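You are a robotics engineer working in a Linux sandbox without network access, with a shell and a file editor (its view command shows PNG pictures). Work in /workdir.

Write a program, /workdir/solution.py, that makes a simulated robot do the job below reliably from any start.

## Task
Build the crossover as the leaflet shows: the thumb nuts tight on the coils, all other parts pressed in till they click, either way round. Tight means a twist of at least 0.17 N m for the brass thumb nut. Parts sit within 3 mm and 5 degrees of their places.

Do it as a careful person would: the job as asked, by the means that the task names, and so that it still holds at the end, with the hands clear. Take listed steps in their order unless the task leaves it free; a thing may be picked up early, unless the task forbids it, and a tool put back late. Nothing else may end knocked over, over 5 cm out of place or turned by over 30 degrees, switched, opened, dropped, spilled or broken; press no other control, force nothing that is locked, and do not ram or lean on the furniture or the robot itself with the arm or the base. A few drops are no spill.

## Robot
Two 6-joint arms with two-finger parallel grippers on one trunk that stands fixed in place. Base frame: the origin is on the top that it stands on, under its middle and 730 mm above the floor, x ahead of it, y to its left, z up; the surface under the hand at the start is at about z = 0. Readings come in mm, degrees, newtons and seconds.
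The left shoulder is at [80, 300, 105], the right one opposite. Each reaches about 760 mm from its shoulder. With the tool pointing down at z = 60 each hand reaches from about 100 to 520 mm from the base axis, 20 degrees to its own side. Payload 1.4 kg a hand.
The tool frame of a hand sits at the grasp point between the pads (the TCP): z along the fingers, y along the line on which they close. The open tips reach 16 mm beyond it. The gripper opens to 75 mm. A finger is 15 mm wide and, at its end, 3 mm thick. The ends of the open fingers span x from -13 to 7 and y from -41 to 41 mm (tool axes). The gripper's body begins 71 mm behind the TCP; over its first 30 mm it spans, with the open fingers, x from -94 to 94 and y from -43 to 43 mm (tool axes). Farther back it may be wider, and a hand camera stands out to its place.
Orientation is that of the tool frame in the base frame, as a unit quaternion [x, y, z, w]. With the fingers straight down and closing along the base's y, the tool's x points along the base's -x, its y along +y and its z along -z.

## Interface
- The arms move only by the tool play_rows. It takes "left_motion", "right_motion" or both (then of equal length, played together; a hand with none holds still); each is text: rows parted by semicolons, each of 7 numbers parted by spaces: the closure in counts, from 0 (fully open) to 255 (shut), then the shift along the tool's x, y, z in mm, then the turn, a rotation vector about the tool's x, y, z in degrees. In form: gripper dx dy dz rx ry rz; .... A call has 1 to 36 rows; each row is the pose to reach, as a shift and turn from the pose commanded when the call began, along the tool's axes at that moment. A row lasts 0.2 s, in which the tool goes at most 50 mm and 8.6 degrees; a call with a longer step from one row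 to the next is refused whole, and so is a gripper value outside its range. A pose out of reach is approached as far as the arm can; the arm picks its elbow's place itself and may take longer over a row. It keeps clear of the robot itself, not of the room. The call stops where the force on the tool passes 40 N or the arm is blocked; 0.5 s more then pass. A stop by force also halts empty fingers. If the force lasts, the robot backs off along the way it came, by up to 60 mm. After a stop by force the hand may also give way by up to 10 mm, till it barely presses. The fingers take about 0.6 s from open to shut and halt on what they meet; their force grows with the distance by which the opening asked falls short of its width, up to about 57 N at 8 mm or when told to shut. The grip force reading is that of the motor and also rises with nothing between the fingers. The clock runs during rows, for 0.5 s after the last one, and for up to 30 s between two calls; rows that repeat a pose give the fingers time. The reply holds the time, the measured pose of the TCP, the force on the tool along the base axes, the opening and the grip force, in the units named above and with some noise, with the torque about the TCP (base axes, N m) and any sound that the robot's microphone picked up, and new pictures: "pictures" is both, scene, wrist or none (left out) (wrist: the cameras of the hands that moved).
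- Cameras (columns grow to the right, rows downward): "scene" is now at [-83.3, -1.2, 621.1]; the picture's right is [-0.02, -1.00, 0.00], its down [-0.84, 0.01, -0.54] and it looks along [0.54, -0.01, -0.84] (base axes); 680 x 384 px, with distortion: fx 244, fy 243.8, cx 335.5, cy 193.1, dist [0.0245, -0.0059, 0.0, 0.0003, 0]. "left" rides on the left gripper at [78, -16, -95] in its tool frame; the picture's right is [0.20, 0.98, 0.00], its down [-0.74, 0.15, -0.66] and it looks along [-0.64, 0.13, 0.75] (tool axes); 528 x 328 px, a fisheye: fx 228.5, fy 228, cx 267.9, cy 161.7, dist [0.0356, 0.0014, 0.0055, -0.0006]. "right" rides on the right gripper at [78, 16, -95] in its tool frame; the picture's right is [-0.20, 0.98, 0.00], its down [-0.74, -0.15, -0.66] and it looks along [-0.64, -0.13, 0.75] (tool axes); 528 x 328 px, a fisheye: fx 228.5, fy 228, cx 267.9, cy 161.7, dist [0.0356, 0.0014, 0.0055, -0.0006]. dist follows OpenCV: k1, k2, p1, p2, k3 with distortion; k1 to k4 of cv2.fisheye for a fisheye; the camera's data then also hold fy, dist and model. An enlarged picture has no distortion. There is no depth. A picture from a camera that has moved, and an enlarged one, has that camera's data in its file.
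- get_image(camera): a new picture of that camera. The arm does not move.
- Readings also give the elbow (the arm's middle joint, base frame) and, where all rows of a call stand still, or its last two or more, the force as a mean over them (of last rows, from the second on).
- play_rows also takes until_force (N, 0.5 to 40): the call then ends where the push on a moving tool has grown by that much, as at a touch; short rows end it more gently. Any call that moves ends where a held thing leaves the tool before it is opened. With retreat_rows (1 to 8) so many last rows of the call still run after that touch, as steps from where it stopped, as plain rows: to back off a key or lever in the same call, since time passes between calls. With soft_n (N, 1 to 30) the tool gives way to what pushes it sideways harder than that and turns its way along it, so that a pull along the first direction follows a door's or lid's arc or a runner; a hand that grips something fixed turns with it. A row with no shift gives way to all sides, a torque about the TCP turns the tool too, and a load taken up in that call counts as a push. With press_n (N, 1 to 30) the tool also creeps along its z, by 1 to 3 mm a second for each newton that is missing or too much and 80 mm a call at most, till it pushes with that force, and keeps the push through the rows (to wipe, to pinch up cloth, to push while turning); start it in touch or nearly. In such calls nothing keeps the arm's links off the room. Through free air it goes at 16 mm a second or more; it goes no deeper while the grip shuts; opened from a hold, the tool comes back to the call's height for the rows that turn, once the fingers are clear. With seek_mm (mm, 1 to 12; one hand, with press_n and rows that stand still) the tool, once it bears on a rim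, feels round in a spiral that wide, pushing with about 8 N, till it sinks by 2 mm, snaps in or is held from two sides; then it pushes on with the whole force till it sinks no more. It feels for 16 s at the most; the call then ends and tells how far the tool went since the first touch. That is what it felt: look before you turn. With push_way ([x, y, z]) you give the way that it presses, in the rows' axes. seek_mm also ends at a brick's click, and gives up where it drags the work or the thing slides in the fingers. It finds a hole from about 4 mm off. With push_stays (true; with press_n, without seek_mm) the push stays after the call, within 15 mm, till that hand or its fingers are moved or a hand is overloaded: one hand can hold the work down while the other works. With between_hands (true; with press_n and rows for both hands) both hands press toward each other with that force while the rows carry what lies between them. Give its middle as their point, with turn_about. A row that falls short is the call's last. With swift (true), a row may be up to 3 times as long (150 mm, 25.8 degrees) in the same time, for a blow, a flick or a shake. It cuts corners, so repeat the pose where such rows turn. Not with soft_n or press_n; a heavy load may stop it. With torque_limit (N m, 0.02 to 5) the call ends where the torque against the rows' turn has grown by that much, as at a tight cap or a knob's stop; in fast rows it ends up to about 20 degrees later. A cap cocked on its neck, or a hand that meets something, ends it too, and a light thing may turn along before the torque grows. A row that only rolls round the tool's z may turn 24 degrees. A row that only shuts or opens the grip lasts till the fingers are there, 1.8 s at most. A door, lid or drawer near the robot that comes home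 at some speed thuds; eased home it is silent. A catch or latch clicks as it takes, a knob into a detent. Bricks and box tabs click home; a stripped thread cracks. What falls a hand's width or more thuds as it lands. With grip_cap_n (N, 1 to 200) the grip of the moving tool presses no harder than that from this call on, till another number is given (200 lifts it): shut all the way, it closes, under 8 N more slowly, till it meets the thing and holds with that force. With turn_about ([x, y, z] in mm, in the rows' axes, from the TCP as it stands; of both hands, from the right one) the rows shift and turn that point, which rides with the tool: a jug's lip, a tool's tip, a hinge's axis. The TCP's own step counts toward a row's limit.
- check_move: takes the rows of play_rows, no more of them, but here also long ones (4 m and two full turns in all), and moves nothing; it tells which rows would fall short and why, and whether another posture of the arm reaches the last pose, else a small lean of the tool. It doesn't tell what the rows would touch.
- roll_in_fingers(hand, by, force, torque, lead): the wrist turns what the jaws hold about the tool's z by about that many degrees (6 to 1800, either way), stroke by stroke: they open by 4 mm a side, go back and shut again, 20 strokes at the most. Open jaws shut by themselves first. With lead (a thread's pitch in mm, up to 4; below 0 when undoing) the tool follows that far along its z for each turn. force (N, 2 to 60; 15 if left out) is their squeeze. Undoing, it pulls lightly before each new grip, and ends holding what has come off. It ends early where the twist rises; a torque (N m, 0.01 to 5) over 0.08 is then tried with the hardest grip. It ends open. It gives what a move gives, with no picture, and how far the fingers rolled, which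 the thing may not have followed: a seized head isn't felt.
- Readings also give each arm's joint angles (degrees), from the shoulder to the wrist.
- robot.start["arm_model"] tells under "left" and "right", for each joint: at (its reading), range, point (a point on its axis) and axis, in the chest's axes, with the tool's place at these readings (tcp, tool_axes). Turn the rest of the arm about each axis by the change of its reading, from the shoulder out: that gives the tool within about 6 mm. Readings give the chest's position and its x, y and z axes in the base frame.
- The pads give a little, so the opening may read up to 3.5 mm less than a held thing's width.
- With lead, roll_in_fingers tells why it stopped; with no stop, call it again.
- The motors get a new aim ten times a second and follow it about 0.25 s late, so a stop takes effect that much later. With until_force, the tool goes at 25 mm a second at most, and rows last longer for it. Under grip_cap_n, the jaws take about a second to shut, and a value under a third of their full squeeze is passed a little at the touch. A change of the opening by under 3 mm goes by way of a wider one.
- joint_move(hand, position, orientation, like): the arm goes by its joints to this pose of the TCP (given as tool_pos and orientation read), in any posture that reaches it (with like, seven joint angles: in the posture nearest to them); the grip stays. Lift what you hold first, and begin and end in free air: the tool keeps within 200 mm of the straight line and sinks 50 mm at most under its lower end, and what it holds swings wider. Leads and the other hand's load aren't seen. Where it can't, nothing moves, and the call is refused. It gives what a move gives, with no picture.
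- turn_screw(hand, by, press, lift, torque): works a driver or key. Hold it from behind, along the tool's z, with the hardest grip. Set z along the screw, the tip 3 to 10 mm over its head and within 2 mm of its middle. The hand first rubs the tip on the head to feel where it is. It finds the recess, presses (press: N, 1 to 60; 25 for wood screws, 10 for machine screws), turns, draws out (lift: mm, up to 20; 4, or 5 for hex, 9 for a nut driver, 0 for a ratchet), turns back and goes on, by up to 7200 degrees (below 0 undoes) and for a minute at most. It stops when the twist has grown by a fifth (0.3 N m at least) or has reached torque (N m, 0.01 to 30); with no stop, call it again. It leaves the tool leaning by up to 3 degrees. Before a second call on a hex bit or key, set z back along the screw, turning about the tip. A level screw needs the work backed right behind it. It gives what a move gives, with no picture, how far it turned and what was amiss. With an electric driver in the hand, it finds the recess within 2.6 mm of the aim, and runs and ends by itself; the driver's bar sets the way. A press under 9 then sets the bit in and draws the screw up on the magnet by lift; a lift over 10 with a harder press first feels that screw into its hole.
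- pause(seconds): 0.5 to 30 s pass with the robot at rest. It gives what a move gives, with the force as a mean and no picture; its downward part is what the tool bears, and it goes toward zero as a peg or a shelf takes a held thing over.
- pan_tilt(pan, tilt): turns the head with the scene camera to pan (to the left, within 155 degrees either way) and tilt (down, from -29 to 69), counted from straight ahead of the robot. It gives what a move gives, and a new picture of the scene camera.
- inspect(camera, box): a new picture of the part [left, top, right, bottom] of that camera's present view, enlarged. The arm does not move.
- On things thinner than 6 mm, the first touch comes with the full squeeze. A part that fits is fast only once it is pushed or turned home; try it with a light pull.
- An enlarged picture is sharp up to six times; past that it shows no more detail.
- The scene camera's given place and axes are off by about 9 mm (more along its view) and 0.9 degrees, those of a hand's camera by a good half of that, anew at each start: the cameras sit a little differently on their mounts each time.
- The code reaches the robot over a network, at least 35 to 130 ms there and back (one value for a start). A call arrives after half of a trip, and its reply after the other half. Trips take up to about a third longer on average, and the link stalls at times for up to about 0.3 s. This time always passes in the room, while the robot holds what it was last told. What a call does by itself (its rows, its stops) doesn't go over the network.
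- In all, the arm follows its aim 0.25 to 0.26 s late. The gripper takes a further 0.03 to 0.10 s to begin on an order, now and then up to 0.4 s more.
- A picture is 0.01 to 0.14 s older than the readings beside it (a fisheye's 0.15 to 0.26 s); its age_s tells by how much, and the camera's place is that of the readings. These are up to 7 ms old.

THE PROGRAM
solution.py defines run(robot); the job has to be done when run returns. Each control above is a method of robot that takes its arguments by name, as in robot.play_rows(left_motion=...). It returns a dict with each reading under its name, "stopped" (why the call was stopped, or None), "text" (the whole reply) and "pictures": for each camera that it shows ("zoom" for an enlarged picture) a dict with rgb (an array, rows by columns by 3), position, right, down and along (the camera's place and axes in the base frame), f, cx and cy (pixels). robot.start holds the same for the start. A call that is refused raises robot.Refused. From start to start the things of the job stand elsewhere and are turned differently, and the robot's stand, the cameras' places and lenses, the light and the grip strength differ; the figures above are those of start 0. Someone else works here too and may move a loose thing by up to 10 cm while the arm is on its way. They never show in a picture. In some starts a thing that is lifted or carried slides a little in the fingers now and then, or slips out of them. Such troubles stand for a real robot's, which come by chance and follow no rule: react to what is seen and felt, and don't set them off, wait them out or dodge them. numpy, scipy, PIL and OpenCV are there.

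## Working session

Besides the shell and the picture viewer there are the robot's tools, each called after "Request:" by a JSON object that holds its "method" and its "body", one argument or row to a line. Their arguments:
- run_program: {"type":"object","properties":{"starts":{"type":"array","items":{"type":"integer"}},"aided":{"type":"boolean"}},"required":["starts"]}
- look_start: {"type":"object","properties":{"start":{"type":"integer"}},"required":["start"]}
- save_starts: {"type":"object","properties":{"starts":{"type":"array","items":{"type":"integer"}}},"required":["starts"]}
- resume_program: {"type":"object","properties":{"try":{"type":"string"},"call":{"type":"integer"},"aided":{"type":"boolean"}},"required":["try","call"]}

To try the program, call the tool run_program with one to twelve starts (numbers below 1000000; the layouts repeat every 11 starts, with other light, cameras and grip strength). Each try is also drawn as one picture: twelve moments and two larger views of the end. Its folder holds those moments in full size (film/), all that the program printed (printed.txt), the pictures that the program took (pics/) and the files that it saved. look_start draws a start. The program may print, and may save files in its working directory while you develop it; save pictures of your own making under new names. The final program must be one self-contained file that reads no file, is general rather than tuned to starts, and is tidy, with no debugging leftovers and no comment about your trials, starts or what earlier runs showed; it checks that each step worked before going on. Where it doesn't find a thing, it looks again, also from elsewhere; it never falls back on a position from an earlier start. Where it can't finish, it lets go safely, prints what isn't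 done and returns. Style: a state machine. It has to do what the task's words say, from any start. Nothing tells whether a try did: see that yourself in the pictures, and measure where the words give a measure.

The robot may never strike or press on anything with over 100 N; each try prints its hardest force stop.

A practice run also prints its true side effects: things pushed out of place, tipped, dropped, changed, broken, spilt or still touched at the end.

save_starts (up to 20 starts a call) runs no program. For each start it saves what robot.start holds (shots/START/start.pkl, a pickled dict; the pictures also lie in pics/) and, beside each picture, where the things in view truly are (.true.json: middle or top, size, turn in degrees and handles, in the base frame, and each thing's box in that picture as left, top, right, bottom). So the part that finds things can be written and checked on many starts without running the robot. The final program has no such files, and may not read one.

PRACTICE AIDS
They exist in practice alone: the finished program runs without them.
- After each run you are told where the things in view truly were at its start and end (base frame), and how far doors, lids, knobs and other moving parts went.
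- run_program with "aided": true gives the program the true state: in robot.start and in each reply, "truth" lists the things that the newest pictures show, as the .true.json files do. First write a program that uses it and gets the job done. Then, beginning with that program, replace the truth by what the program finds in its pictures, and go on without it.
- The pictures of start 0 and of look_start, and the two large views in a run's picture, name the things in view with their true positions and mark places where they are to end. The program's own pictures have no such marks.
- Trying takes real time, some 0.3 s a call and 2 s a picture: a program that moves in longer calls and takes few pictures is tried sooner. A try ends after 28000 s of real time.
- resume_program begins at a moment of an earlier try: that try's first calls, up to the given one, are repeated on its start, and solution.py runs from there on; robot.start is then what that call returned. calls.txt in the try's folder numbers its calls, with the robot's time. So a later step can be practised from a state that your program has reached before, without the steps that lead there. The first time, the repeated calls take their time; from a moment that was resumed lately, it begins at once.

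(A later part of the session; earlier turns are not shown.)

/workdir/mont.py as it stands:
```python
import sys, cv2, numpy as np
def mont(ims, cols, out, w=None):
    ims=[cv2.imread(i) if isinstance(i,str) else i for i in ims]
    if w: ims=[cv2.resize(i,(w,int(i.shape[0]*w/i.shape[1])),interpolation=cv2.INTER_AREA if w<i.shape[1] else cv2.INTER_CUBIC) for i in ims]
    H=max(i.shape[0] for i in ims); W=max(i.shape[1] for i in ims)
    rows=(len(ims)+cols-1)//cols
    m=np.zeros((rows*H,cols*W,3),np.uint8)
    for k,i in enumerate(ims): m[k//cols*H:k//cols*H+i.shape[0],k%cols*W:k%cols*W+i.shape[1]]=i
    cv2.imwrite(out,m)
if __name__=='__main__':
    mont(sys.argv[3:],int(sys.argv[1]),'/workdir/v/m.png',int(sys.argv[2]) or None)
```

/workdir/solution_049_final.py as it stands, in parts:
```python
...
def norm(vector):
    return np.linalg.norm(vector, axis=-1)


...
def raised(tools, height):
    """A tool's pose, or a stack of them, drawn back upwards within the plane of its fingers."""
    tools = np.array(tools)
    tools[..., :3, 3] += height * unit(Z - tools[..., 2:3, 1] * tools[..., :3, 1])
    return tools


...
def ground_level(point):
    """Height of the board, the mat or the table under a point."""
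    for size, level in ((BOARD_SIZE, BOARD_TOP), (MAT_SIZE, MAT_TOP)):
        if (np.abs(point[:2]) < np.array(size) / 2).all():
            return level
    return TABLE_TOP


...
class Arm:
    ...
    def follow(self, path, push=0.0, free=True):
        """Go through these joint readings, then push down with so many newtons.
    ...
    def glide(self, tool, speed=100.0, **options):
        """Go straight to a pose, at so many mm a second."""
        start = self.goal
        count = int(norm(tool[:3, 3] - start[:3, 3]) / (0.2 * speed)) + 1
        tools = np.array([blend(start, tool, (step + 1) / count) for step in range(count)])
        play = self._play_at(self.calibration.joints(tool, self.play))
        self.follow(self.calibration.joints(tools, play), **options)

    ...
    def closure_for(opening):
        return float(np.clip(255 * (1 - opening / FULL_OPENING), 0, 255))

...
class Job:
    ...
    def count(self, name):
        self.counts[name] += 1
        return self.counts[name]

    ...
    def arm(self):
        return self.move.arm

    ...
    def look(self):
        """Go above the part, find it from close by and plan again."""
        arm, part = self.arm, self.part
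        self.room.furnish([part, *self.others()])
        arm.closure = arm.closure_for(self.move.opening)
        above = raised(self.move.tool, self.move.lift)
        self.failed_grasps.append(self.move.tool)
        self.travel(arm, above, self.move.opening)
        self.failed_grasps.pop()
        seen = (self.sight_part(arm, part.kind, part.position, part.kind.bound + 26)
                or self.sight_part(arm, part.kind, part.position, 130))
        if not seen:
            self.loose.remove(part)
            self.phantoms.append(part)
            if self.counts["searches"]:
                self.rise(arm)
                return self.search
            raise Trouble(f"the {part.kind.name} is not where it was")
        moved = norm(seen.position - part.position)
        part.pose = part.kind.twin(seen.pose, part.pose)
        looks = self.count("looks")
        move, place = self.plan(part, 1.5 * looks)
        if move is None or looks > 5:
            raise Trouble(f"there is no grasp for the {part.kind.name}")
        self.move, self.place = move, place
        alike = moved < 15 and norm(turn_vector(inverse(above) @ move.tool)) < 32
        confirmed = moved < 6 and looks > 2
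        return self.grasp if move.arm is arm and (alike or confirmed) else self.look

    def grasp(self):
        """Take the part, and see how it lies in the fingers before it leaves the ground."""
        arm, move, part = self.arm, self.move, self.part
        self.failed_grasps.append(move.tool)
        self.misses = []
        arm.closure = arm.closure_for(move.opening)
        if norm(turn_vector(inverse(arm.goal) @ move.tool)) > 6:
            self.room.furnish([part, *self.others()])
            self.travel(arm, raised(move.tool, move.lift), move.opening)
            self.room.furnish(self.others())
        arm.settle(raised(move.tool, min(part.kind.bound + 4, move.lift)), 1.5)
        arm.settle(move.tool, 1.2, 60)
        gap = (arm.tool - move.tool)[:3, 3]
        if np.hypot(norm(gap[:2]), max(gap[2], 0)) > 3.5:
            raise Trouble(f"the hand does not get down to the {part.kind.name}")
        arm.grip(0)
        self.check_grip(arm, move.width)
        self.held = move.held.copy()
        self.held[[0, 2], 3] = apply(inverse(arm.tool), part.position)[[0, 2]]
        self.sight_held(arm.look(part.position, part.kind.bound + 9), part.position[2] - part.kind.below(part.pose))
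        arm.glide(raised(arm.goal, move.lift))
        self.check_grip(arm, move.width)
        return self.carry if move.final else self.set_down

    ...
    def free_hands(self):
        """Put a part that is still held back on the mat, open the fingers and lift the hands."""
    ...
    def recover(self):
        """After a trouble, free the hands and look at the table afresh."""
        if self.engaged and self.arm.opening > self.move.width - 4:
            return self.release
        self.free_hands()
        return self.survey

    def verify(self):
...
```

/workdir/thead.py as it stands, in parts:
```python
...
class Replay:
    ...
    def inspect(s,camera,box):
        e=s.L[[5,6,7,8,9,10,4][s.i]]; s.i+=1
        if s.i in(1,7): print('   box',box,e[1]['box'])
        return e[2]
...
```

View /workdir/runs/049_start240/film.png

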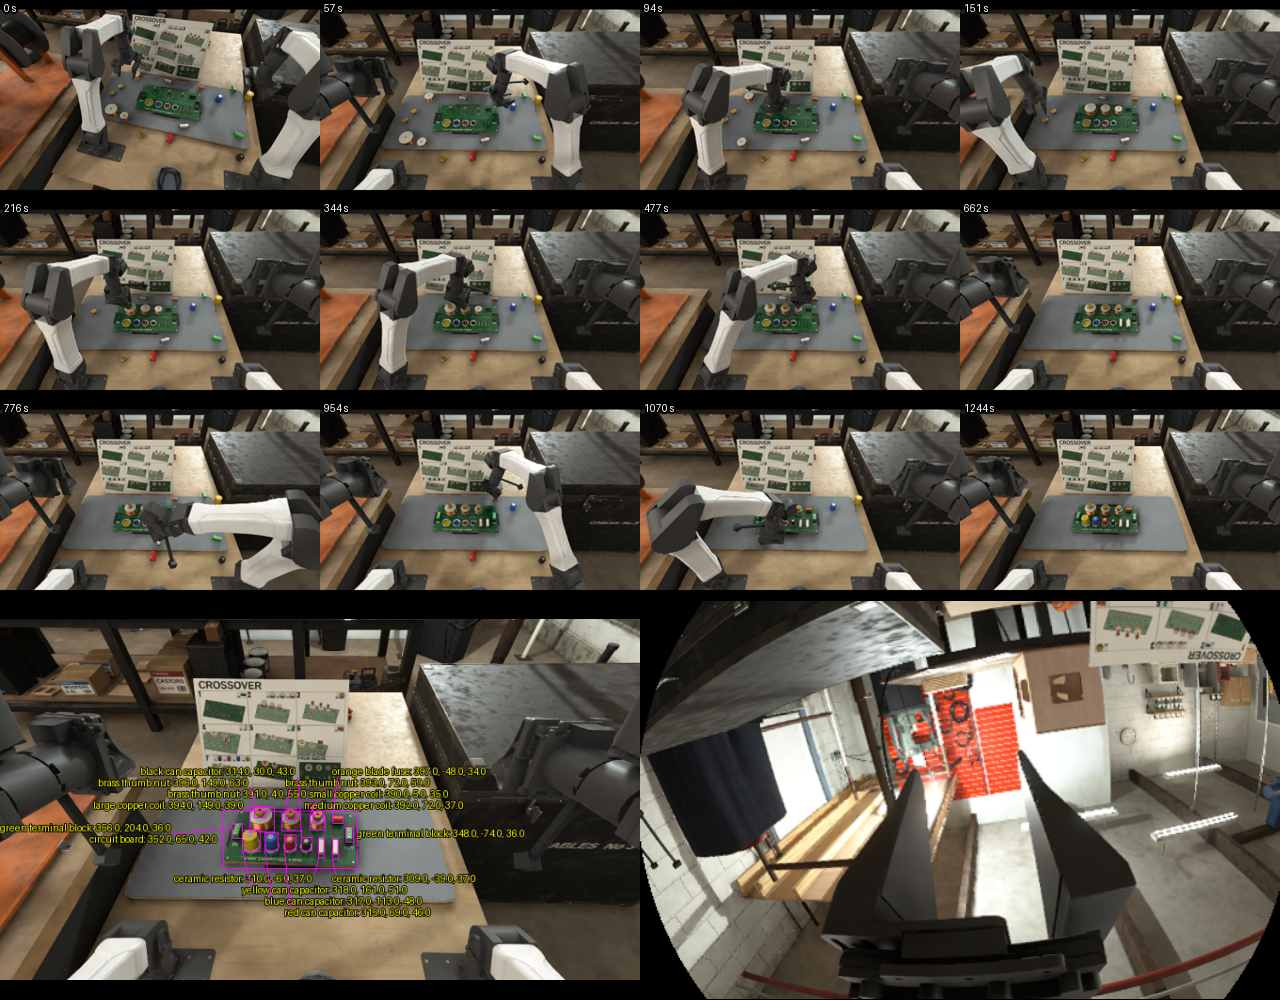

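```bash
cd /workdir && cat tpics.py; ls runs/049_start240/pics | wc -l; ls runs/049_start240/pics | head -5; awk '$2>470 && $2<720' runs/049_start240/calls.txt | awk '{printf "%s:%s:%s  ", $1,$2,$4}'; echo; ls runs/049_start240/pics | grep png | tr '\n' ' '; cat src/g_arm.py
```

```text
import sys,cv2,numpy as np
from mont import mont
run=sys.argv[1]; cols=int(sys.argv[2]); size=int(sys.argv[3]); ims=[]
for n in sys.argv[4:]:
    im=cv2.imread(f'/workdir/runs/{run}/pics/{int(n):03d}_zoom.png'); im=cv2.resize(im,(size,size*im.shape[0]//im.shape[1])); cv2.putText(im,n,(3,16),0,.5,(0,255,255),1); ims.append(im)
mont(ims,cols,'/workdir/v/m.png')
356
000_left.json
000_left.png
000_right.json
000_right.png
000_scene.json
291:472.7:play_rows  292:473.7:play_rows  293:476.6:play_rows  294:477.6:play_rows  295:480.6:play_rows  296:481.5:play_rows  297:484.5:play_rows  298:485.4:play_rows  299:488.4:play_rows  300:489.9:play_rows  301:492.8:play_rows  302:493.8:play_rows  303:496.8:play_rows  304:498.2:play_rows  305:501.3:play_rows  306:503.1:play_rows  307:506.0:play_rows  308:507.0:play_rows  309:509.9:play_rows  310:510.9:play_rows  311:513.9:play_rows  312:514.8:play_rows  313:517.8:play_rows  314:519.2:play_rows  315:522.1:play_rows  316:523.1:play_rows  317:526.0:play_rows  318:527.0:play_rows  319:530.0:play_rows  320:530.9:play_rows  321:533.9:play_rows  322:534.8:play_rows  323:537.8:play_rows  324:538.8:play_rows  325:541.7:play_rows  326:542.7:play_rows  327:545.6:play_rows  328:546.6:play_rows  329:549.6:play_rows  330:550.5:play_rows  331:553.5:play_rows  332:554.5:play_rows  333:557.4:play_rows  334:558.4:play_rows  335:561.3:play_rows  336:562.8:play_rows  337:563.8:play_rows  338:568.4:play_rows  339:569.4:play_rows  340:570.6:play_rows  341:571.5:play_rows  342:574.6:play_rows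  343:576.1:play_rows  344:577.0:play_rows  345:582.4:play_rows  346:583.4:play_rows  347:584.3:play_rows  348:585.3:play_rows  349:588.2:play_rows  350:589.2:play_rows  351:590.1:play_rows  352:593.7:play_rows  353:594.6:play_rows  354:595.6:play_rows  355:596.5:play_rows  356:597.5:play_rows  357:599.3:play_rows  358:600.5:play_rows  359:600.5:inspect  360:602.7:play_rows  361:602.8:inspect  362:604.2:play_rows  363:605.2:play_rows  364:606.6:play_rows  365:607.5:play_rows  366:608.5:play_rows  367:609.5:play_rows  368:609.5:inspect  369:611.1:play_rows  370:613.8:play_rows  371:613.9:inspect  372:615.2:play_rows  373:615.3:inspect  374:617.6:play_rows  375:618.7:play_rows  376:619.7:play_rows  377:620.9:play_rows  378:621.8:play_rows  379:622.8:play_rows  380:623.8:play_rows  381:625.7:play_rows  382:627.1:play_rows  383:629.5:play_rows  384:629.5:inspect  385:631.3:play_rows  386:632.2:play_rows  387:633.6:play_rows  388:634.6:play_rows  389:636.0:play_rows  390:636.1:inspect  391:637.8:play_rows  392:641.3:play_rows  393:641.4:inspect  394:642.7:play_rows  395:643.7:play_rows  396:643.7:inspect  397:645.9:play_rows  398:646.0:inspect  399:648.3:play_rows  400:649.7:play_rows  401:650.6:play_rows  402:650.7:inspect  403:652.0:play_rows  404:653.2:play_rows  405:654.1:play_rows  406:655.4:play_rows  407:657.2:play_rows  408:660.5:play_rows  409:661.3:joint_move  410:662.4:pan_tilt  411:662.4:inspect  412:662.5:inspect  413:662.5:inspect  414:662.6:inspect  415:662.6:inspect  416:662.7:inspect  417:670.8:play_rows  418:670.8:inspect  419:675.1:play_rows  420:676.3:play_rows  421:677.3:play_rows  422:678.2:play_rows  423:679.6:play_rows  424:680.5:play_rows  425:682.0:play_rows  426:682.1:inspect  427:683.8:play_rows  428:687.7:play_rows  429:687.8:inspect  430:689.2:play_rows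  431:690.4:play_rows  432:691.4:play_rows  433:692.7:play_rows  434:699.8:play_rows  435:699.8:inspect  436:703.1:play_rows  437:704.1:play_rows  438:705.5:play_rows  439:706.9:play_rows  440:707.0:inspect  441:708.6:play_rows  442:712.8:play_rows  443:712.8:inspect  444:714.3:play_rows  445:715.2:play_rows  446:716.2:play_rows  447:717.2:play_rows  448:718.3:play_rows  449:719.3:play_rows  
000_left.png 000_right.png 000_scene.png 006_scene.png 007_zoom.png 008_zoom.png 009_zoom.png 010_zoom.png 011_zoom.png 012_zoom.png 013_zoom.png 016_zoom.png 018_zoom.png 021_zoom.png 023_zoom.png 026_zoom.png 028_zoom.png 030_zoom.png 035_zoom.png 038_zoom.png 040_zoom.png 043_zoom.png 046_zoom.png 048_zoom.png 050_zoom.png 055_zoom.png 062_zoom.png 066_zoom.png 069_zoom.png 071_zoom.png 077_zoom.png 081_zoom.png 087_zoom.png 090_zoom.png 094_zoom.png 096_zoom.png 102_zoom.png 106_zoom.png 111_zoom.png 115_zoom.png 117_zoom.png 119_zoom.png 124_zoom.png 128_zoom.png 133_zoom.png 137_zoom.png 139_zoom.png 141_zoom.png 145_zoom.png 148_zoom.png 151_zoom.png 215_zoom.png 217_zoom.png 225_zoom.png 228_zoom.png 231_zoom.png 234_zoom.png 238_zoom.png 240_zoom.png 243_zoom.png 304_zoom.png 306_zoom.png 311_zoom.png 315_zoom.png 317_zoom.png 319_zoom.png 321_zoom.png 324_zoom.png 404_zoom.png 406_zoom.png 413_zoom.png 416_zoom.png 418_zoom.png 430_zoom.png 436_zoom.png 439_zoom.png 442_zoom.png 444_zoom.png 448_zoom.png 457_scene.png 458_zoom.png 459_zoom.png 460_zoom.png 461_zoom.png 462_zoom.png 463_zoom.png 465_zoom.png 473_zoom.png 476_zoom.png 483_zoom.png 488_zoom.png 491_zoom.png 502_zoom.png 506_zoom.png 509_zoom.png 513_zoom.png 515_zoom.png 519_zoom.png 543_zoom.png 545_zoom.png 547_zoom.png 551_zoom.png 556_zoom.png 559_zoom.png 566_zoom.png 570_zoom.png 573_zoom.png 579_zoom.png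 584_zoom.png 587_zoom.png 589_zoom.png 604_zoom.png 608_zoom.png 611_zoom.png 613_zoom.png 623_zoom.png 629_zoom.png 633_zoom.png 642_zoom.png 647_zoom.png 650_zoom.png 653_zoom.png 655_zoom.png 669_zoom.png 676_zoom.png 679_zoom.png 681_zoom.png 683_zoom.png 695_zoom.png 700_zoom.png 703_zoom.png 705_zoom.png 707_zoom.png 709_zoom.png 720_scene.png 721_zoom.png 722_zoom.png 723_zoom.png 724_zoom.png 725_zoom.png 726_zoom.png 728_zoom.png 733_zoom.png 736_zoom.png 739_zoom.png 741_zoom.png 751_zoom.png 757_zoom.png 760_zoom.png 767_zoom.png 771_zoom.png 775_zoom.png 779_zoom.png 782_zoom.png 788_zoom.png 797_zoom.png 800_zoom.png 802_zoom.png 814_zoom.png 820_zoom.png 823_zoom.png 825_zoom.png 827_zoom.png 842_zoom.png 849_zoom.png 852_zoom.png 860_zoom.png 864_zoom.png 867_zoom.png 869_zoom.png 871_zoom.png 883_scene.png 884_zoom.png 885_zoom.png 886_zoom.png 887_zoom.png 888_zoom.png 889_zoom.png 

# ----------------------------------------------------------------------------
# The arms. Their readings are off by degrees, so each is calibrated against the
# board, and from then on is told where to go in the board's frame.
# ----------------------------------------------------------------------------

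class Trouble(Exception):
    """A step did not work."""


class Calibration:
    """Where the tool truly is for given joint readings.

    The rows of its values are the joints' offsets, their flex under gravity,
    their play under gravity and under friction, and errors of the base and the tool.
    """

    USUAL = np.array([[0] * 6, [0, 0.6, 0.2, 0.4, 0.3, 0], [0, 0, 0, 0.1, 0.2, 0], [0] * 6,
                      [0, 0, 0, 0, -0.5, 0], [-0.85, 0, 0.2, 0, -1.15, 0]])
    SPREADS = np.array([[2.5] * 6, [1.5] * 6, [0.3] * 6, [0.15] * 6,
                        [15, 15, 8, 0.3, 0.3, 1.5], [1, 1, 1, 0.4, 0.4, 0.4]])
    MASS_CENTRE = (-30, 0, -90)

    def __init__(self, kinematics, mount):
        self.kinematics, self.mount = kinematics, mount
        self.base, self.residual = np.eye(4), np.eye(4)
        self.values, self.usual_bend = self.USUAL, np.zeros(6)
        self.samples = []

    def _bend(self, joints, play, values):
        load = -self.kinematics.levers(joints, self.MASS_CENTRE)[..., 2] / 300
        return values[0] + values[1] * load + values[2] * np.tanh(30 * load) + values[3] * play

    def _model(self, joints, play, values):
        bent = self.kinematics.tool(joints + self._bend(joints, play, values))
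        return self.base @ motion(values[4]) @ bent @ motion(values[5])

    def tool(self, joints, play=0.0):
        return self.residual @ self._model(joints, play, self.values)

    def joints(self, tools, play=0.0, rounds=3):
        """The readings at which the tool truly has these poses."""
        base = self.residual @ self.base @ motion(self.values[4])
        bent = self.kinematics.solve(inverse(base) @ tools @ inverse(motion(self.values[5])))
        joints = bent - self.usual_bend
        for _ in range(rounds):
            joints = bent - self._bend(joints, play, self.values)
        return joints

    def add(self, joints, play, camera):
        """Fit the values anew with one more pose of the camera."""
        self.samples.append((joints, play, camera))
        joints, play, cameras = (np.array(column) for column in zip(*self.samples))
        seen = self.mount @ inverse(cameras)

        def misfit(flat):
            values = flat.reshape(6, 6)
            errors = step_of(seen @ self._model(joints, play, values)) / np.repeat((0.6, 0.2), 3)
            return np.r_[errors.ravel(), ((values - self.USUAL) / self.SPREADS).ravel()]

        fit = least_squares(misfit, self.values.ravel(), x_scale=self.SPREADS.ravel(), loss="soft_l1",
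                            f_scale=2.5, max_nfev=10)
        self.values = fit.x.reshape(6, 6)
        self.usual_bend = self._bend(joints, play, self.values).mean(0)
        log('  calib', np.abs(fit.fun[:-36].reshape(-1, 6)).max(0) * np.repeat((0.6, 0.2), 3))  #DEV


class Arm:
    """One arm with its gripper and its camera."""

    PARK = np.array([0, -50, 110, 50, 90, 0.0])
    STIFFNESS = np.array([80, 80, 80, 9, 10, 8.0])  # N m to the radian
    FRICTION = np.array([0.15, 0.15, 0.28, 0.23, 0.15, 0.15])  # degrees by which a joint trails its command
    PLAY = 0.13

    def __init__(self, robot, hand):
        start = robot.start
        self.robot, self.hand = robot, hand
        self.kinematics = Kinematics(start["arm_model"][hand],
                                     pose(np.array(start["chest axes"]).T, start["chest position"]))
        self.lens, self.light = start["pictures"][hand], 0.0
        self.command = self._measured(start)
        self.drawn_mount = inverse(self.command) @ camera_pose(self.lens)
        self.calibration = Calibration(self.kinematics, self.drawn_mount)
        self.joints = self.aim = self.kinematics.solve(self.command)
        self.play, self.sag = np.zeros((2, 6))
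        self.closure, self.parked, self.clicked = 0.0, False, False
        self._note(start)

    def _measured(self, reply):
        return pose(Rotation.from_quat(reply[f"{self.hand}_orientation"]).as_matrix(), reply[f"{self.hand}_tool_pos"])

    def _play_at(self, joints):
        return np.clip(self.play + (joints - self.joints) / self.PLAY, -1, 1)

    def _note(self, reply):
        joints = self.kinematics.solve(self._measured(reply))
        self.play, self.joints = self._play_at(joints), joints
        self.opening = reply[f"{self.hand}_gripper_width"]
        self.moment = np.array(reply[f"{self.hand}_moment"])
        self.stopped = reply.get("stopped")
        self.clicked |= "snap" in str(reply.get("heard"))

    @property
    def tool(self):
        return self.calibration.tool(self.joints, self.play)

    @property
    def goal(self):
        """The pose that it was last sent to."""
        return self.calibration.tool(self.aim, self.play)

    @property
    def camera(self):
        return self.tool @ self.calibration.mount

    @property
    def pedestal(self):
        calibration = self.calibration
        return Body(PEDESTAL, calibration.base @ motion(calibration.values[4]) @ shift(*self.kinematics.base[:2]))

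    def find_mount(self, views):
        """Place the camera on the hand by the fingers, which alone stay sharp in the mean of its pictures."""
        views = [view for view in views if view.f == views[0].f and (view.middle == views[0].middle).all()]
        grey = np.mean([view.rgb for view in views], axis=0).max(-1)
        tool = pose(DOWN, (0, 0, 100))
        view = View(dict(rgb=np.dstack([grey] * 3), f=views[0].f, cx=views[0].middle[0], cy=views[0].middle[1]),
                    tool @ self.drawn_mount)
        fingers = finger_solids(self.opening)
        others = [Body(PALM, tool), Body([box("mat", (1e4, 1e4), -1, 0)], np.eye(4))]
        guess = search_pose(view, [tool], fingers, others, 36, 2, 5)
        fit = fit_pose(view, Body(fingers, guess), others, information(6, 0.3), (2, 1.3, 0.8), 4, tool)
        log('  fingers', round(fit.support, 2), step_of(inverse(view.pose) @ fit.pose))  #DEV
        if fit.support > 0.6:
            self.calibration.mount = inverse(fit.pose) @ view.pose
        return fit.support > 0.6

    def points(self, opening):
        return hand_points(round(min(opening, FULL_OPENING)), tuple(self.calibration.mount[:3, 3].round()))

    def margin(self, tools):
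        return self.kinematics.margin(self.calibration.joints(tools, rounds=0))

    def gap(self, tools, opening):
        """How far the hand stays from its own arm at these poses."""
        balls = [(0, side * (opening / 2 + 12), z, 0) for side in (-1, 1) for z in (-14, 14)]
        balls += [(x, y, -61, 17) for x in (-61, -9) for y in (-43, 43)] + [(81, self.drawn_mount[1, 3], -117, 11)]
        return self.kinematics.gap(self.calibration.joints(tools, rounds=1), np.array(balls))

    def rows(self, path, reach=40.0, swing=8.0):
        """Joint angles along a path, so spaced that no row goes or turns too far."""
        rows = []
        for start, end in zip(path, path[1:]):
            shares = np.linspace(0, 1, 17)
            tools = self.kinematics.tool(start + shares[:, None] * (end - start))
            steps = step_of(inverse(tools[:-1]) @ tools[1:])
            length = np.r_[0, np.cumsum(np.maximum(norm(steps[:, :3]) / reach, norm(steps[:, 3:]) / swing))]
            marks = np.linspace(0, length[-1], max(1, int(np.ceil(length[-1]))) + 1)[1:]
            rows += [start + share * (end - start) for share in np.interp(marks, length, shares)]
        return rows

    def send(self, rows, closures=None, **options):
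        """Play rows of commanded joint angles."""
        tools = self.kinematics.tool(np.clip(rows, self.kinematics.low + 0.2, self.kinematics.high - 0.2))
        closures = np.broadcast_to(self.closure if closures is None else closures, len(rows))
        self.parked = False
        for batch in np.array_split(np.arange(len(rows)), -(-len(rows) // 36)):
            table = np.c_[closures[batch], step_of(inverse(self.command) @ tools[batch])]
            text = ";".join(" ".join(f"{number:.3f}" for number in row) for row in table)
            reply = self.robot.play_rows(**{f"{self.hand}_motion": text}, **options)
            self._note(reply)
            self.closure, self.command = closures[batch[-1]], tools[batch[-1]]
            track(self, reply)  #DEV
            if self.stopped or any("out of reach" in key for key in reply):
                self.command = self._measured(reply) if self.stopped else self.kinematics.tool(self.joints + self.sag)
                self.aim, self.stopped = self.joints, self.stopped or "out of reach"
                return

    def follow(self, path, push=0.0, free=True):
        """Go through these joint readings, then push down with so many newtons.

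        In free air, a share of what is left of the way is taken as sag and made up for from then on.
        """
        path = np.array(path)
        if np.isnan(path).any():
            raise Trouble("a pose is out of reach")
        path = np.clip(path, self.kinematics.low + 1, self.kinematics.high - 1)
        way = path[-1] - self.joints
        lead = self.sag + np.clip(0.8 * way, -self.FRICTION, self.FRICTION)
        load = np.degrees(-self.kinematics.levers(path[-1], (0, 0, TIP))[:, 2] / 1000 / self.STIFFNESS)
        forces = np.linspace(0, push, int(np.ceil(push / 3)) + 1)[1:, None]
        rows = self.rows([self.kinematics.solve(self.command), *(path + lead), *(path[-1] + lead + forces * load)])
        self.aim = path[-1]
        self.send(rows + rows[-1:])
        if self.stopped:
            short = norm((self.kinematics.tool(path[-1]) - self.kinematics.tool(self.joints))[:3, 3])
            if self.stopped != "out of reach" or short > 12:
                raise Trouble(f"the {self.hand} arm was stopped: {self.stopped}")
        elif free and not push:
            gain = np.interp(np.abs(way).max(), (3, 15), (0.4, 0.7))
            self.sag = np.clip(self.sag + gain * np.clip(self.aim - self.joints, -2, 2), -3, 3)

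    def glide(self, tool, speed=100.0, **options):
        """Go straight to a pose, at so many mm a second."""
        start = self.goal
        count = int(norm(tool[:3, 3] - start[:3, 3]) / (0.2 * speed)) + 1
        tools = np.array([blend(start, tool, (step + 1) / count) for step in range(count)])
        play = self._play_at(self.calibration.joints(tool, self.play))
        self.follow(self.calibration.joints(tools, play), **options)

    def settle(self, tool, within, speed=100.0):
        """Go to a pose in free air and correct till the readings agree, unless something is in the way."""
        for corrections in range(5):
            self.glide(tool, speed)
            gap = norm((self.tool - tool)[:3, 3])
            if gap < within or (corrections and gap > 8):
                break

    def twist(self, path, limit=None):
        """Turn along a path of joint readings: swiftly, or slowly till the twist reaches a limit."""
        rows = path + self.sag
        if limit:
            self.send([*rows, rows[-1]], torque_limit=limit)
        else:
            self.send([*rows[1:-1:2], rows[-1], rows[-1]], swift=True)
        if not self.stopped:
            self.aim = path[-1]

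    def unwind(self):
        """Take the command back to where the hand is, so that it does not spring when it lets go."""
        self.follow([self.joints], free=False)

    def travel(self, joints, room, points):
        """Go by the joints, drawing the arm up and in as far as it takes to stay clear."""
        best = None
        for share in (0, 0.08, 0.16, 0.3, 0.5):
            ends = np.array([self.joints, joints])
            drawn = ends + share * (self.PARK - ends) * (0, 1, 1, 0, 0, 0)
            path = np.array([ends[0], *drawn, ends[1]] if share else ends)
            room_left = room.clearance(self.calibration.tool(np.array([ends[0], *self.rows(path, 10, 4)])), points)[1]
            spare = room_left.min() - min(20, room_left[0] - 2, room_left[-1] - 2)
            if best is None or spare > best[0] + 2:
                best = spare, path
            if spare >= 0:
                break
        log('  travel', self.hand, 'share', share, 'spare', round(best[0], 1))  #DEV
        self.follow(best[1][1:])

    def park(self, room=None):
        """Rest high up, out of the way of the other arm and of the scene camera."""
        if self.parked:
            return
        self.calibration.residual = np.eye(4)
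        if room:
            self.travel(self.PARK, room, self.points(self.opening))
        else:
            self.follow([self.PARK])
        self.command = self.kinematics.tool(self.PARK + self.sag)
        self._note(self.robot.joint_move(
            hand=self.hand, position=self.command[:3, 3].tolist(),
            orientation=Rotation.from_matrix(self.command[:3, :3]).as_quat().tolist()))
        self.parked = True

    @staticmethod
    def closure_for(opening):
        return float(np.clip(255 * (1 - opening / FULL_OPENING), 0, 255))

    def grip(self, opening):
        """Open or shut the fingers where they are."""
        self.send([self.kinematics.solve(self.command)], self.closure_for(opening))

    def look(self, point, radius):
        """An enlarged picture of what lies within a radius of a point."""
        local = apply(inverse(self.camera), point)
        centre = np.array([self.lens["cx"], self.lens["cy"]])
        middle = centre + self.lens["f"] * np.radians(angle_between(local, Z)) * unit(local[:2])
        size = np.array(self.lens["rgb"].shape[1::-1])
        half = np.clip(self.lens["f"] * np.arctan(radius / norm(local)), 44, size.min() / 2)
        middle = np.clip(middle, half, size - half)
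        reply = self.robot.inspect(camera=self.hand, box=[int(edge) for edge in (*(middle - half), *(middle + half))])
        return View(reply["pictures"]["zoom"], self.camera, self.light)
```

```bash
cd /workdir && python tpics.py 049_start240 5 290 430 436 439 442 444 448 465 473 476 483 488 491 502 506 509 513 515 519 543 545 547 551 556 559 566 570 573 579 584 587; awk '$2>718 && $2<860' runs/049_start240/calls.txt | awk '{printf "%s:%s:%s  ", $1,$2,$4}'
```

```text
448:718.3:play_rows  449:719.3:play_rows  450:720.6:play_rows  451:723.8:play_rows  452:724.5:joint_move  453:727.8:play_rows  454:727.8:inspect  455:729.5:play_rows  456:730.9:play_rows  457:731.9:play_rows  458:731.9:inspect  459:733.5:play_rows  460:735.5:play_rows  461:735.5:inspect  462:736.8:play_rows  463:737.8:play_rows  464:737.8:inspect  465:740.1:play_rows  466:740.1:inspect  467:742.4:play_rows  468:743.6:play_rows  469:744.5:play_rows  470:744.6:inspect  471:746.1:play_rows  472:747.1:play_rows  473:748.1:play_rows  474:750.0:play_rows  475:752.4:play_rows  476:753.8:play_rows  477:754.7:play_rows  478:755.9:play_rows  479:756.8:play_rows  480:758.0:play_rows  481:759.0:play_rows  482:759.9:play_rows  483:760.9:play_rows  484:763.4:play_rows  485:765.0:play_rows  486:766.5:play_rows  487:767.7:play_rows  488:768.7:play_rows  489:769.8:play_rows  490:770.8:play_rows  491:772.1:play_rows  492:775.8:play_rows  493:775.8:inspect  494:780.4:play_rows  495:780.4:inspect  496:784.4:play_rows  497:784.5:inspect  498:790.2:play_rows  499:791.0:joint_move  500:794.0:play_rows  501:794.0:inspect  502:797.4:play_rows  503:798.8:play_rows  504:799.7:play_rows  505:801.2:play_rows  506:801.2:inspect  507:802.9:play_rows  508:806.5:play_rows  509:806.5:inspect  510:808.0:play_rows  511:809.1:play_rows  512:810.1:play_rows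  513:811.5:play_rows  514:816.7:play_rows  515:816.7:inspect  516:820.2:play_rows  517:821.6:play_rows  518:823.1:play_rows  519:823.1:inspect  520:824.8:play_rows  521:828.1:play_rows  522:828.2:inspect  523:829.6:play_rows  524:830.8:play_rows  525:831.7:play_rows  526:833.1:play_rows  527:836.5:play_rows  528:836.5:inspect  529:838.1:play_rows  530:839.3:play_rows  531:840.7:play_rows  532:841.6:play_rows  533:841.7:inspect  534:843.3:play_rows  535:845.6:play_rows  536:845.7:inspect  537:847.0:play_rows  538:847.0:inspect  539:849.3:play_rows  540:850.5:play_rows  541:851.4:play_rows  542:852.6:play_rows  543:853.5:play_rows  544:854.5:play_rows  545:855.5:play_rows  546:856.4:play_rows  547:858.4:play_rows  548:859.8:play_rows  
```

View /workdir/v/m.png

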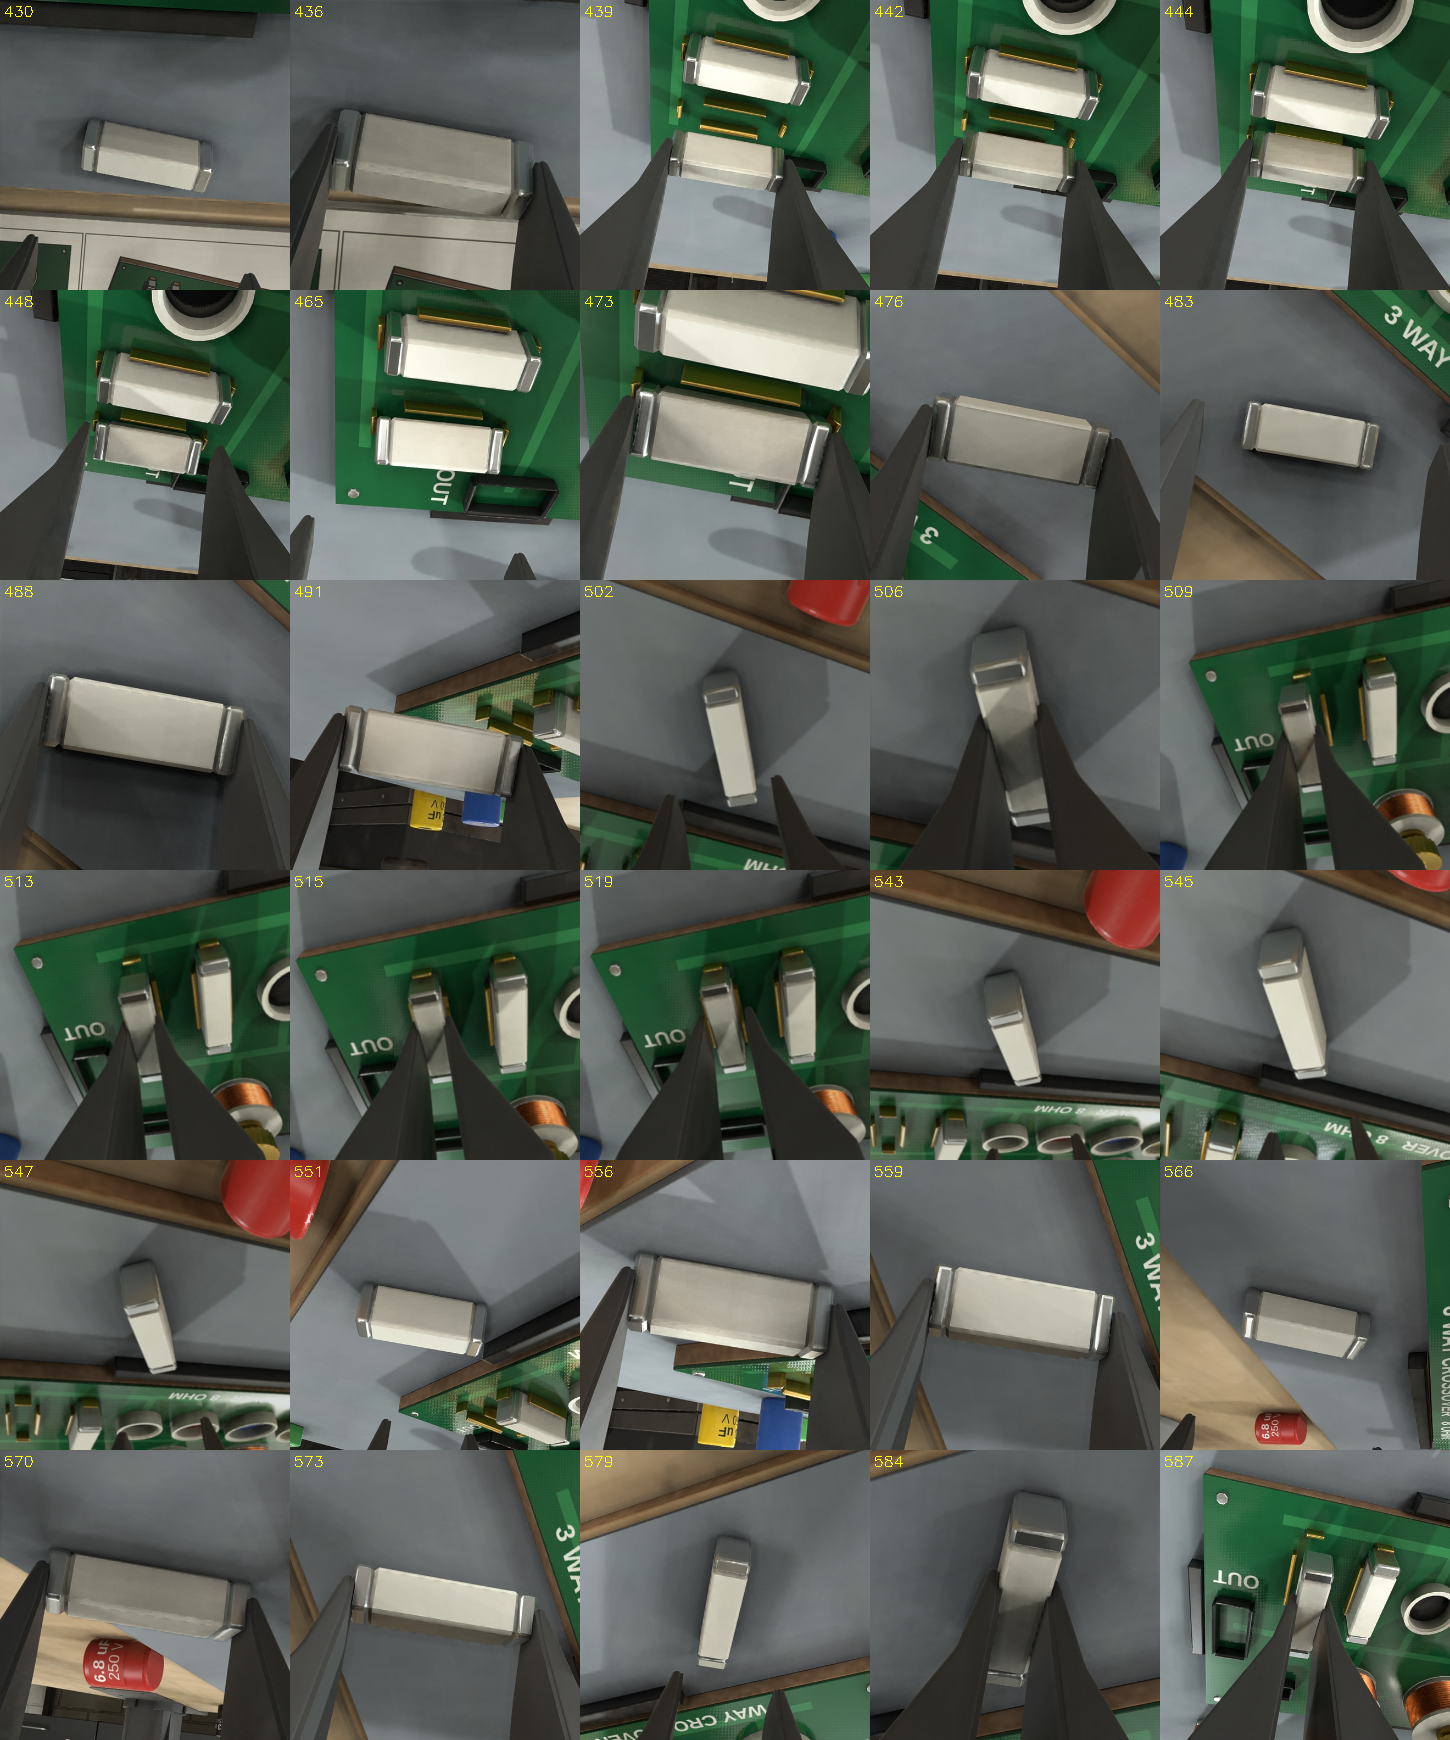

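```bash
cd /workdir && python tpics.py 049_start240 5 290 589 604 608 611 613 623 629 633 642 647 650 653 655 669 676 679 681 683 695 700 703 705 707 709 728 733 736 739 741 751; python - <<'E'
import cv2,numpy as np
ims=[cv2.imread(f'/workdir/runs/049_start240/pics/{n}_scene.png')[150:300,200:420] for n in ('457','720','883')]
cv2.imwrite('/workdir/v/s240.png',cv2.resize(np.hstack(ims),None,fx=2.4,fy=2.4,interpolation=cv2.INTER_CUBIC))
E
```

```text
(no output)
```

View /workdir/v/m.png

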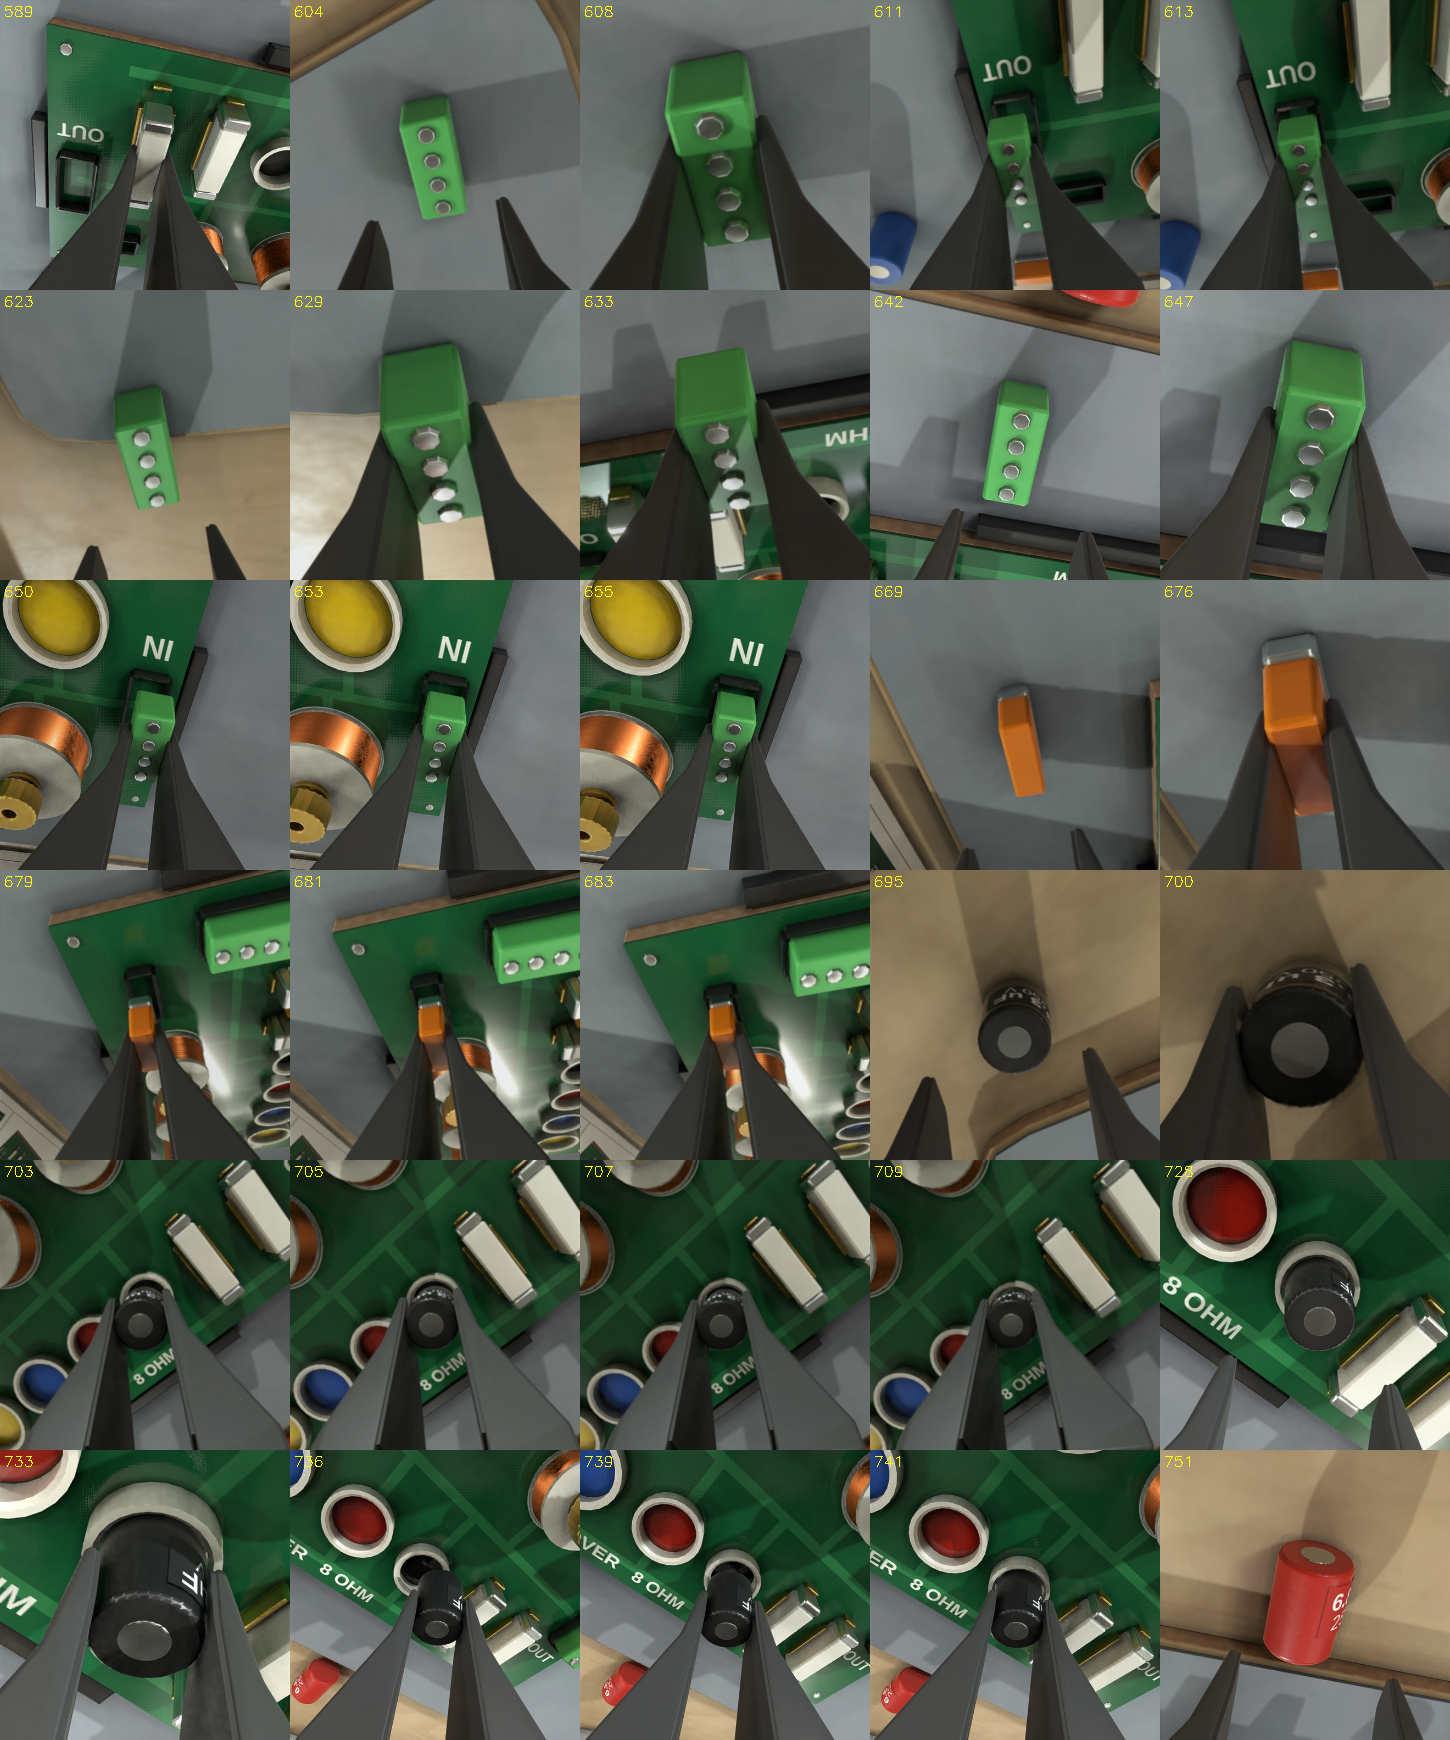

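View /workdir/v/s240.png

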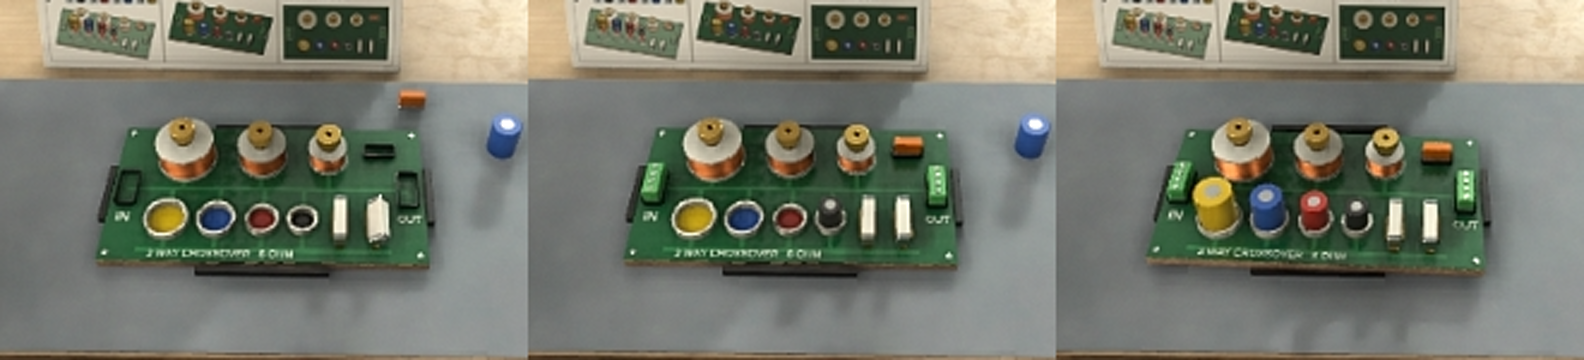

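```bash
cd /workdir && python - <<'E'
from edit import sub
import inspect,edit
print(inspect.getsource(edit))
E
python - <<'E'
import re
def sub(f,a,b):
    s=open(f).read(); assert s.count(a)==1,(f,a,s.count(a)); open(f,'w').write(s.replace(a,b))
sub('src/g_arm.py','''        if self.stopped:
            short = norm(''','''        if "left the tool" in str(self.stopped) and self.closure < 250:  # the thing had been let go
            self.follow(path[norm(path - self.joints).argmin():], push, free)
        elif self.stopped:
            short = norm(''')
sub('src/j_job.py','''        """After a trouble, free the hands and look at the table afresh."""
        if self.engaged and self.arm.opening > self.move.width - 4:
            return self.release
        self.free_hands()
        return self.survey
''','''        """After a trouble, free the hands and look at the table afresh. A part that has clicked home stays there."""
        if self.engaged and self.arm.opening > self.move.width - 4:
            return self.release
        home = self.part is not None and self.place.fixing == "click" and self.arm.clicked
        self.engaged |= home
        self.free_hands()
        return self.placed if home else self.survey
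''')
sub('src/j_job.py','''        arm.closure = arm.closure_for(self.move.opening)
        above = raised(''','''        arm.closure, arm.clicked = arm.closure_for(self.move.opening), False
        above = raised(''')
sub('src/j_job.py','''        arm.glide(raised(arm.goal, move.lift))
''','''        arm.glide(raised(arm.goal, move.lift), 100 if ground_level(part.position) < BOARD_TOP else 12)
''')
E
python build.py final && diff solution_049_final.py solution.py; awk 'length>120' solution.py; grep -n "def ground_level" -A12 solution.py; grep -n "^def norm" -A4 solution.py; grep -n "BOARD_TOP" solution.py; ls shots | head -3
```

```text
def sub(f,a,b):
    f='/workdir/src/'+f; s=open(f).read(); assert s.count(a)==1,(f,a,s.count(a)); open(f,'w').write(s.replace(a,b))
def between(f,a,b,new):
    f='/workdir/src/'+f; s=open(f).read(); assert s.count(a)==1,(a,s.count(a)); i=s.index(a); j=s.index(b,i); open(f,'w').write(s[:i]+new+s[j:])

2472 lines
1367c1367,1369
<         if self.stopped:
---
>         if "left the tool" in str(self.stopped) and self.closure < 250:  # the thing had been let go
>             self.follow(path[norm(path - self.joints).argmin():], push, free)
>         elif self.stopped:
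2029c2031
<         arm.closure = arm.closure_for(self.move.opening)
---
>         arm.closure, arm.clicked = arm.closure_for(self.move.opening), False
2074c2076
<         arm.glide(raised(arm.goal, move.lift))
---
>         arm.glide(raised(arm.goal, move.lift), 100 if ground_level(part.position) < BOARD_TOP else 12)
2411c2413
<         """After a trouble, free the hands and look at the table afresh."""
---
>         """After a trouble, free the hands and look at the table afresh. A part that has clicked home stays there."""
2413a2416,2417
>         home = self.part is not None and self.place.fixing == "click" and self.arm.clicked
>         self.engaged |= home
2415c2419
<         return self.survey
---
>         return self.placed if home else self.survey
592:def ground_level(point):
593-    """Height of the board, the mat or the table under a point."""
594-    for size, level in ((BOARD_SIZE, BOARD_TOP), (MAT_SIZE, MAT_TOP)):
595-        if (np.abs(point[:2]) < np.array(size) / 2).all():
596-            return level
597-    return TABLE_TOP
598-
599-
600-def uphill(point, radius):
601-    """The way towards a step in the ground near a point; zero if there is none."""
602-    ways = [turn((0, 0, angle)) @ X for angle in range(0, 360, 30)]
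603-    rise = sum(ground_level(point + radius * way) * way for way in ways)
604-    return unit(rise) if norm(rise) > 1 else np.zeros(3)
72:def norm(vector):
73-    return np.linalg.norm(vector, axis=-1)
74-
75-
76-def unit(vector):
385:LEVELS = BOARD_TOP, MAT_TOP, TABLE_TOP = 0.0, -11.1, -22.1
594:    for size, level in ((BOARD_SIZE, BOARD_TOP), (MAT_SIZE, MAT_TOP)):
1054:        if not parts or uphill(guess[:3, 3], kind.bound + 3).any() or ground_level(guess[:3, 3]) == BOARD_TOP:
1070:        scale = view.scale(along_ray(fit.pose, view.eye, fit.pose[:3, 3] - view.eye, BOARD_TOP)[:3, 3])
2023:            plans, key=lambda plan: (ground_level(plan[2].position) < BOARD_TOP, plan[0].cost))
2076:        arm.glide(raised(arm.goal, move.lift), 100 if ground_level(part.position) < BOARD_TOP else 12)
0
1
10
```

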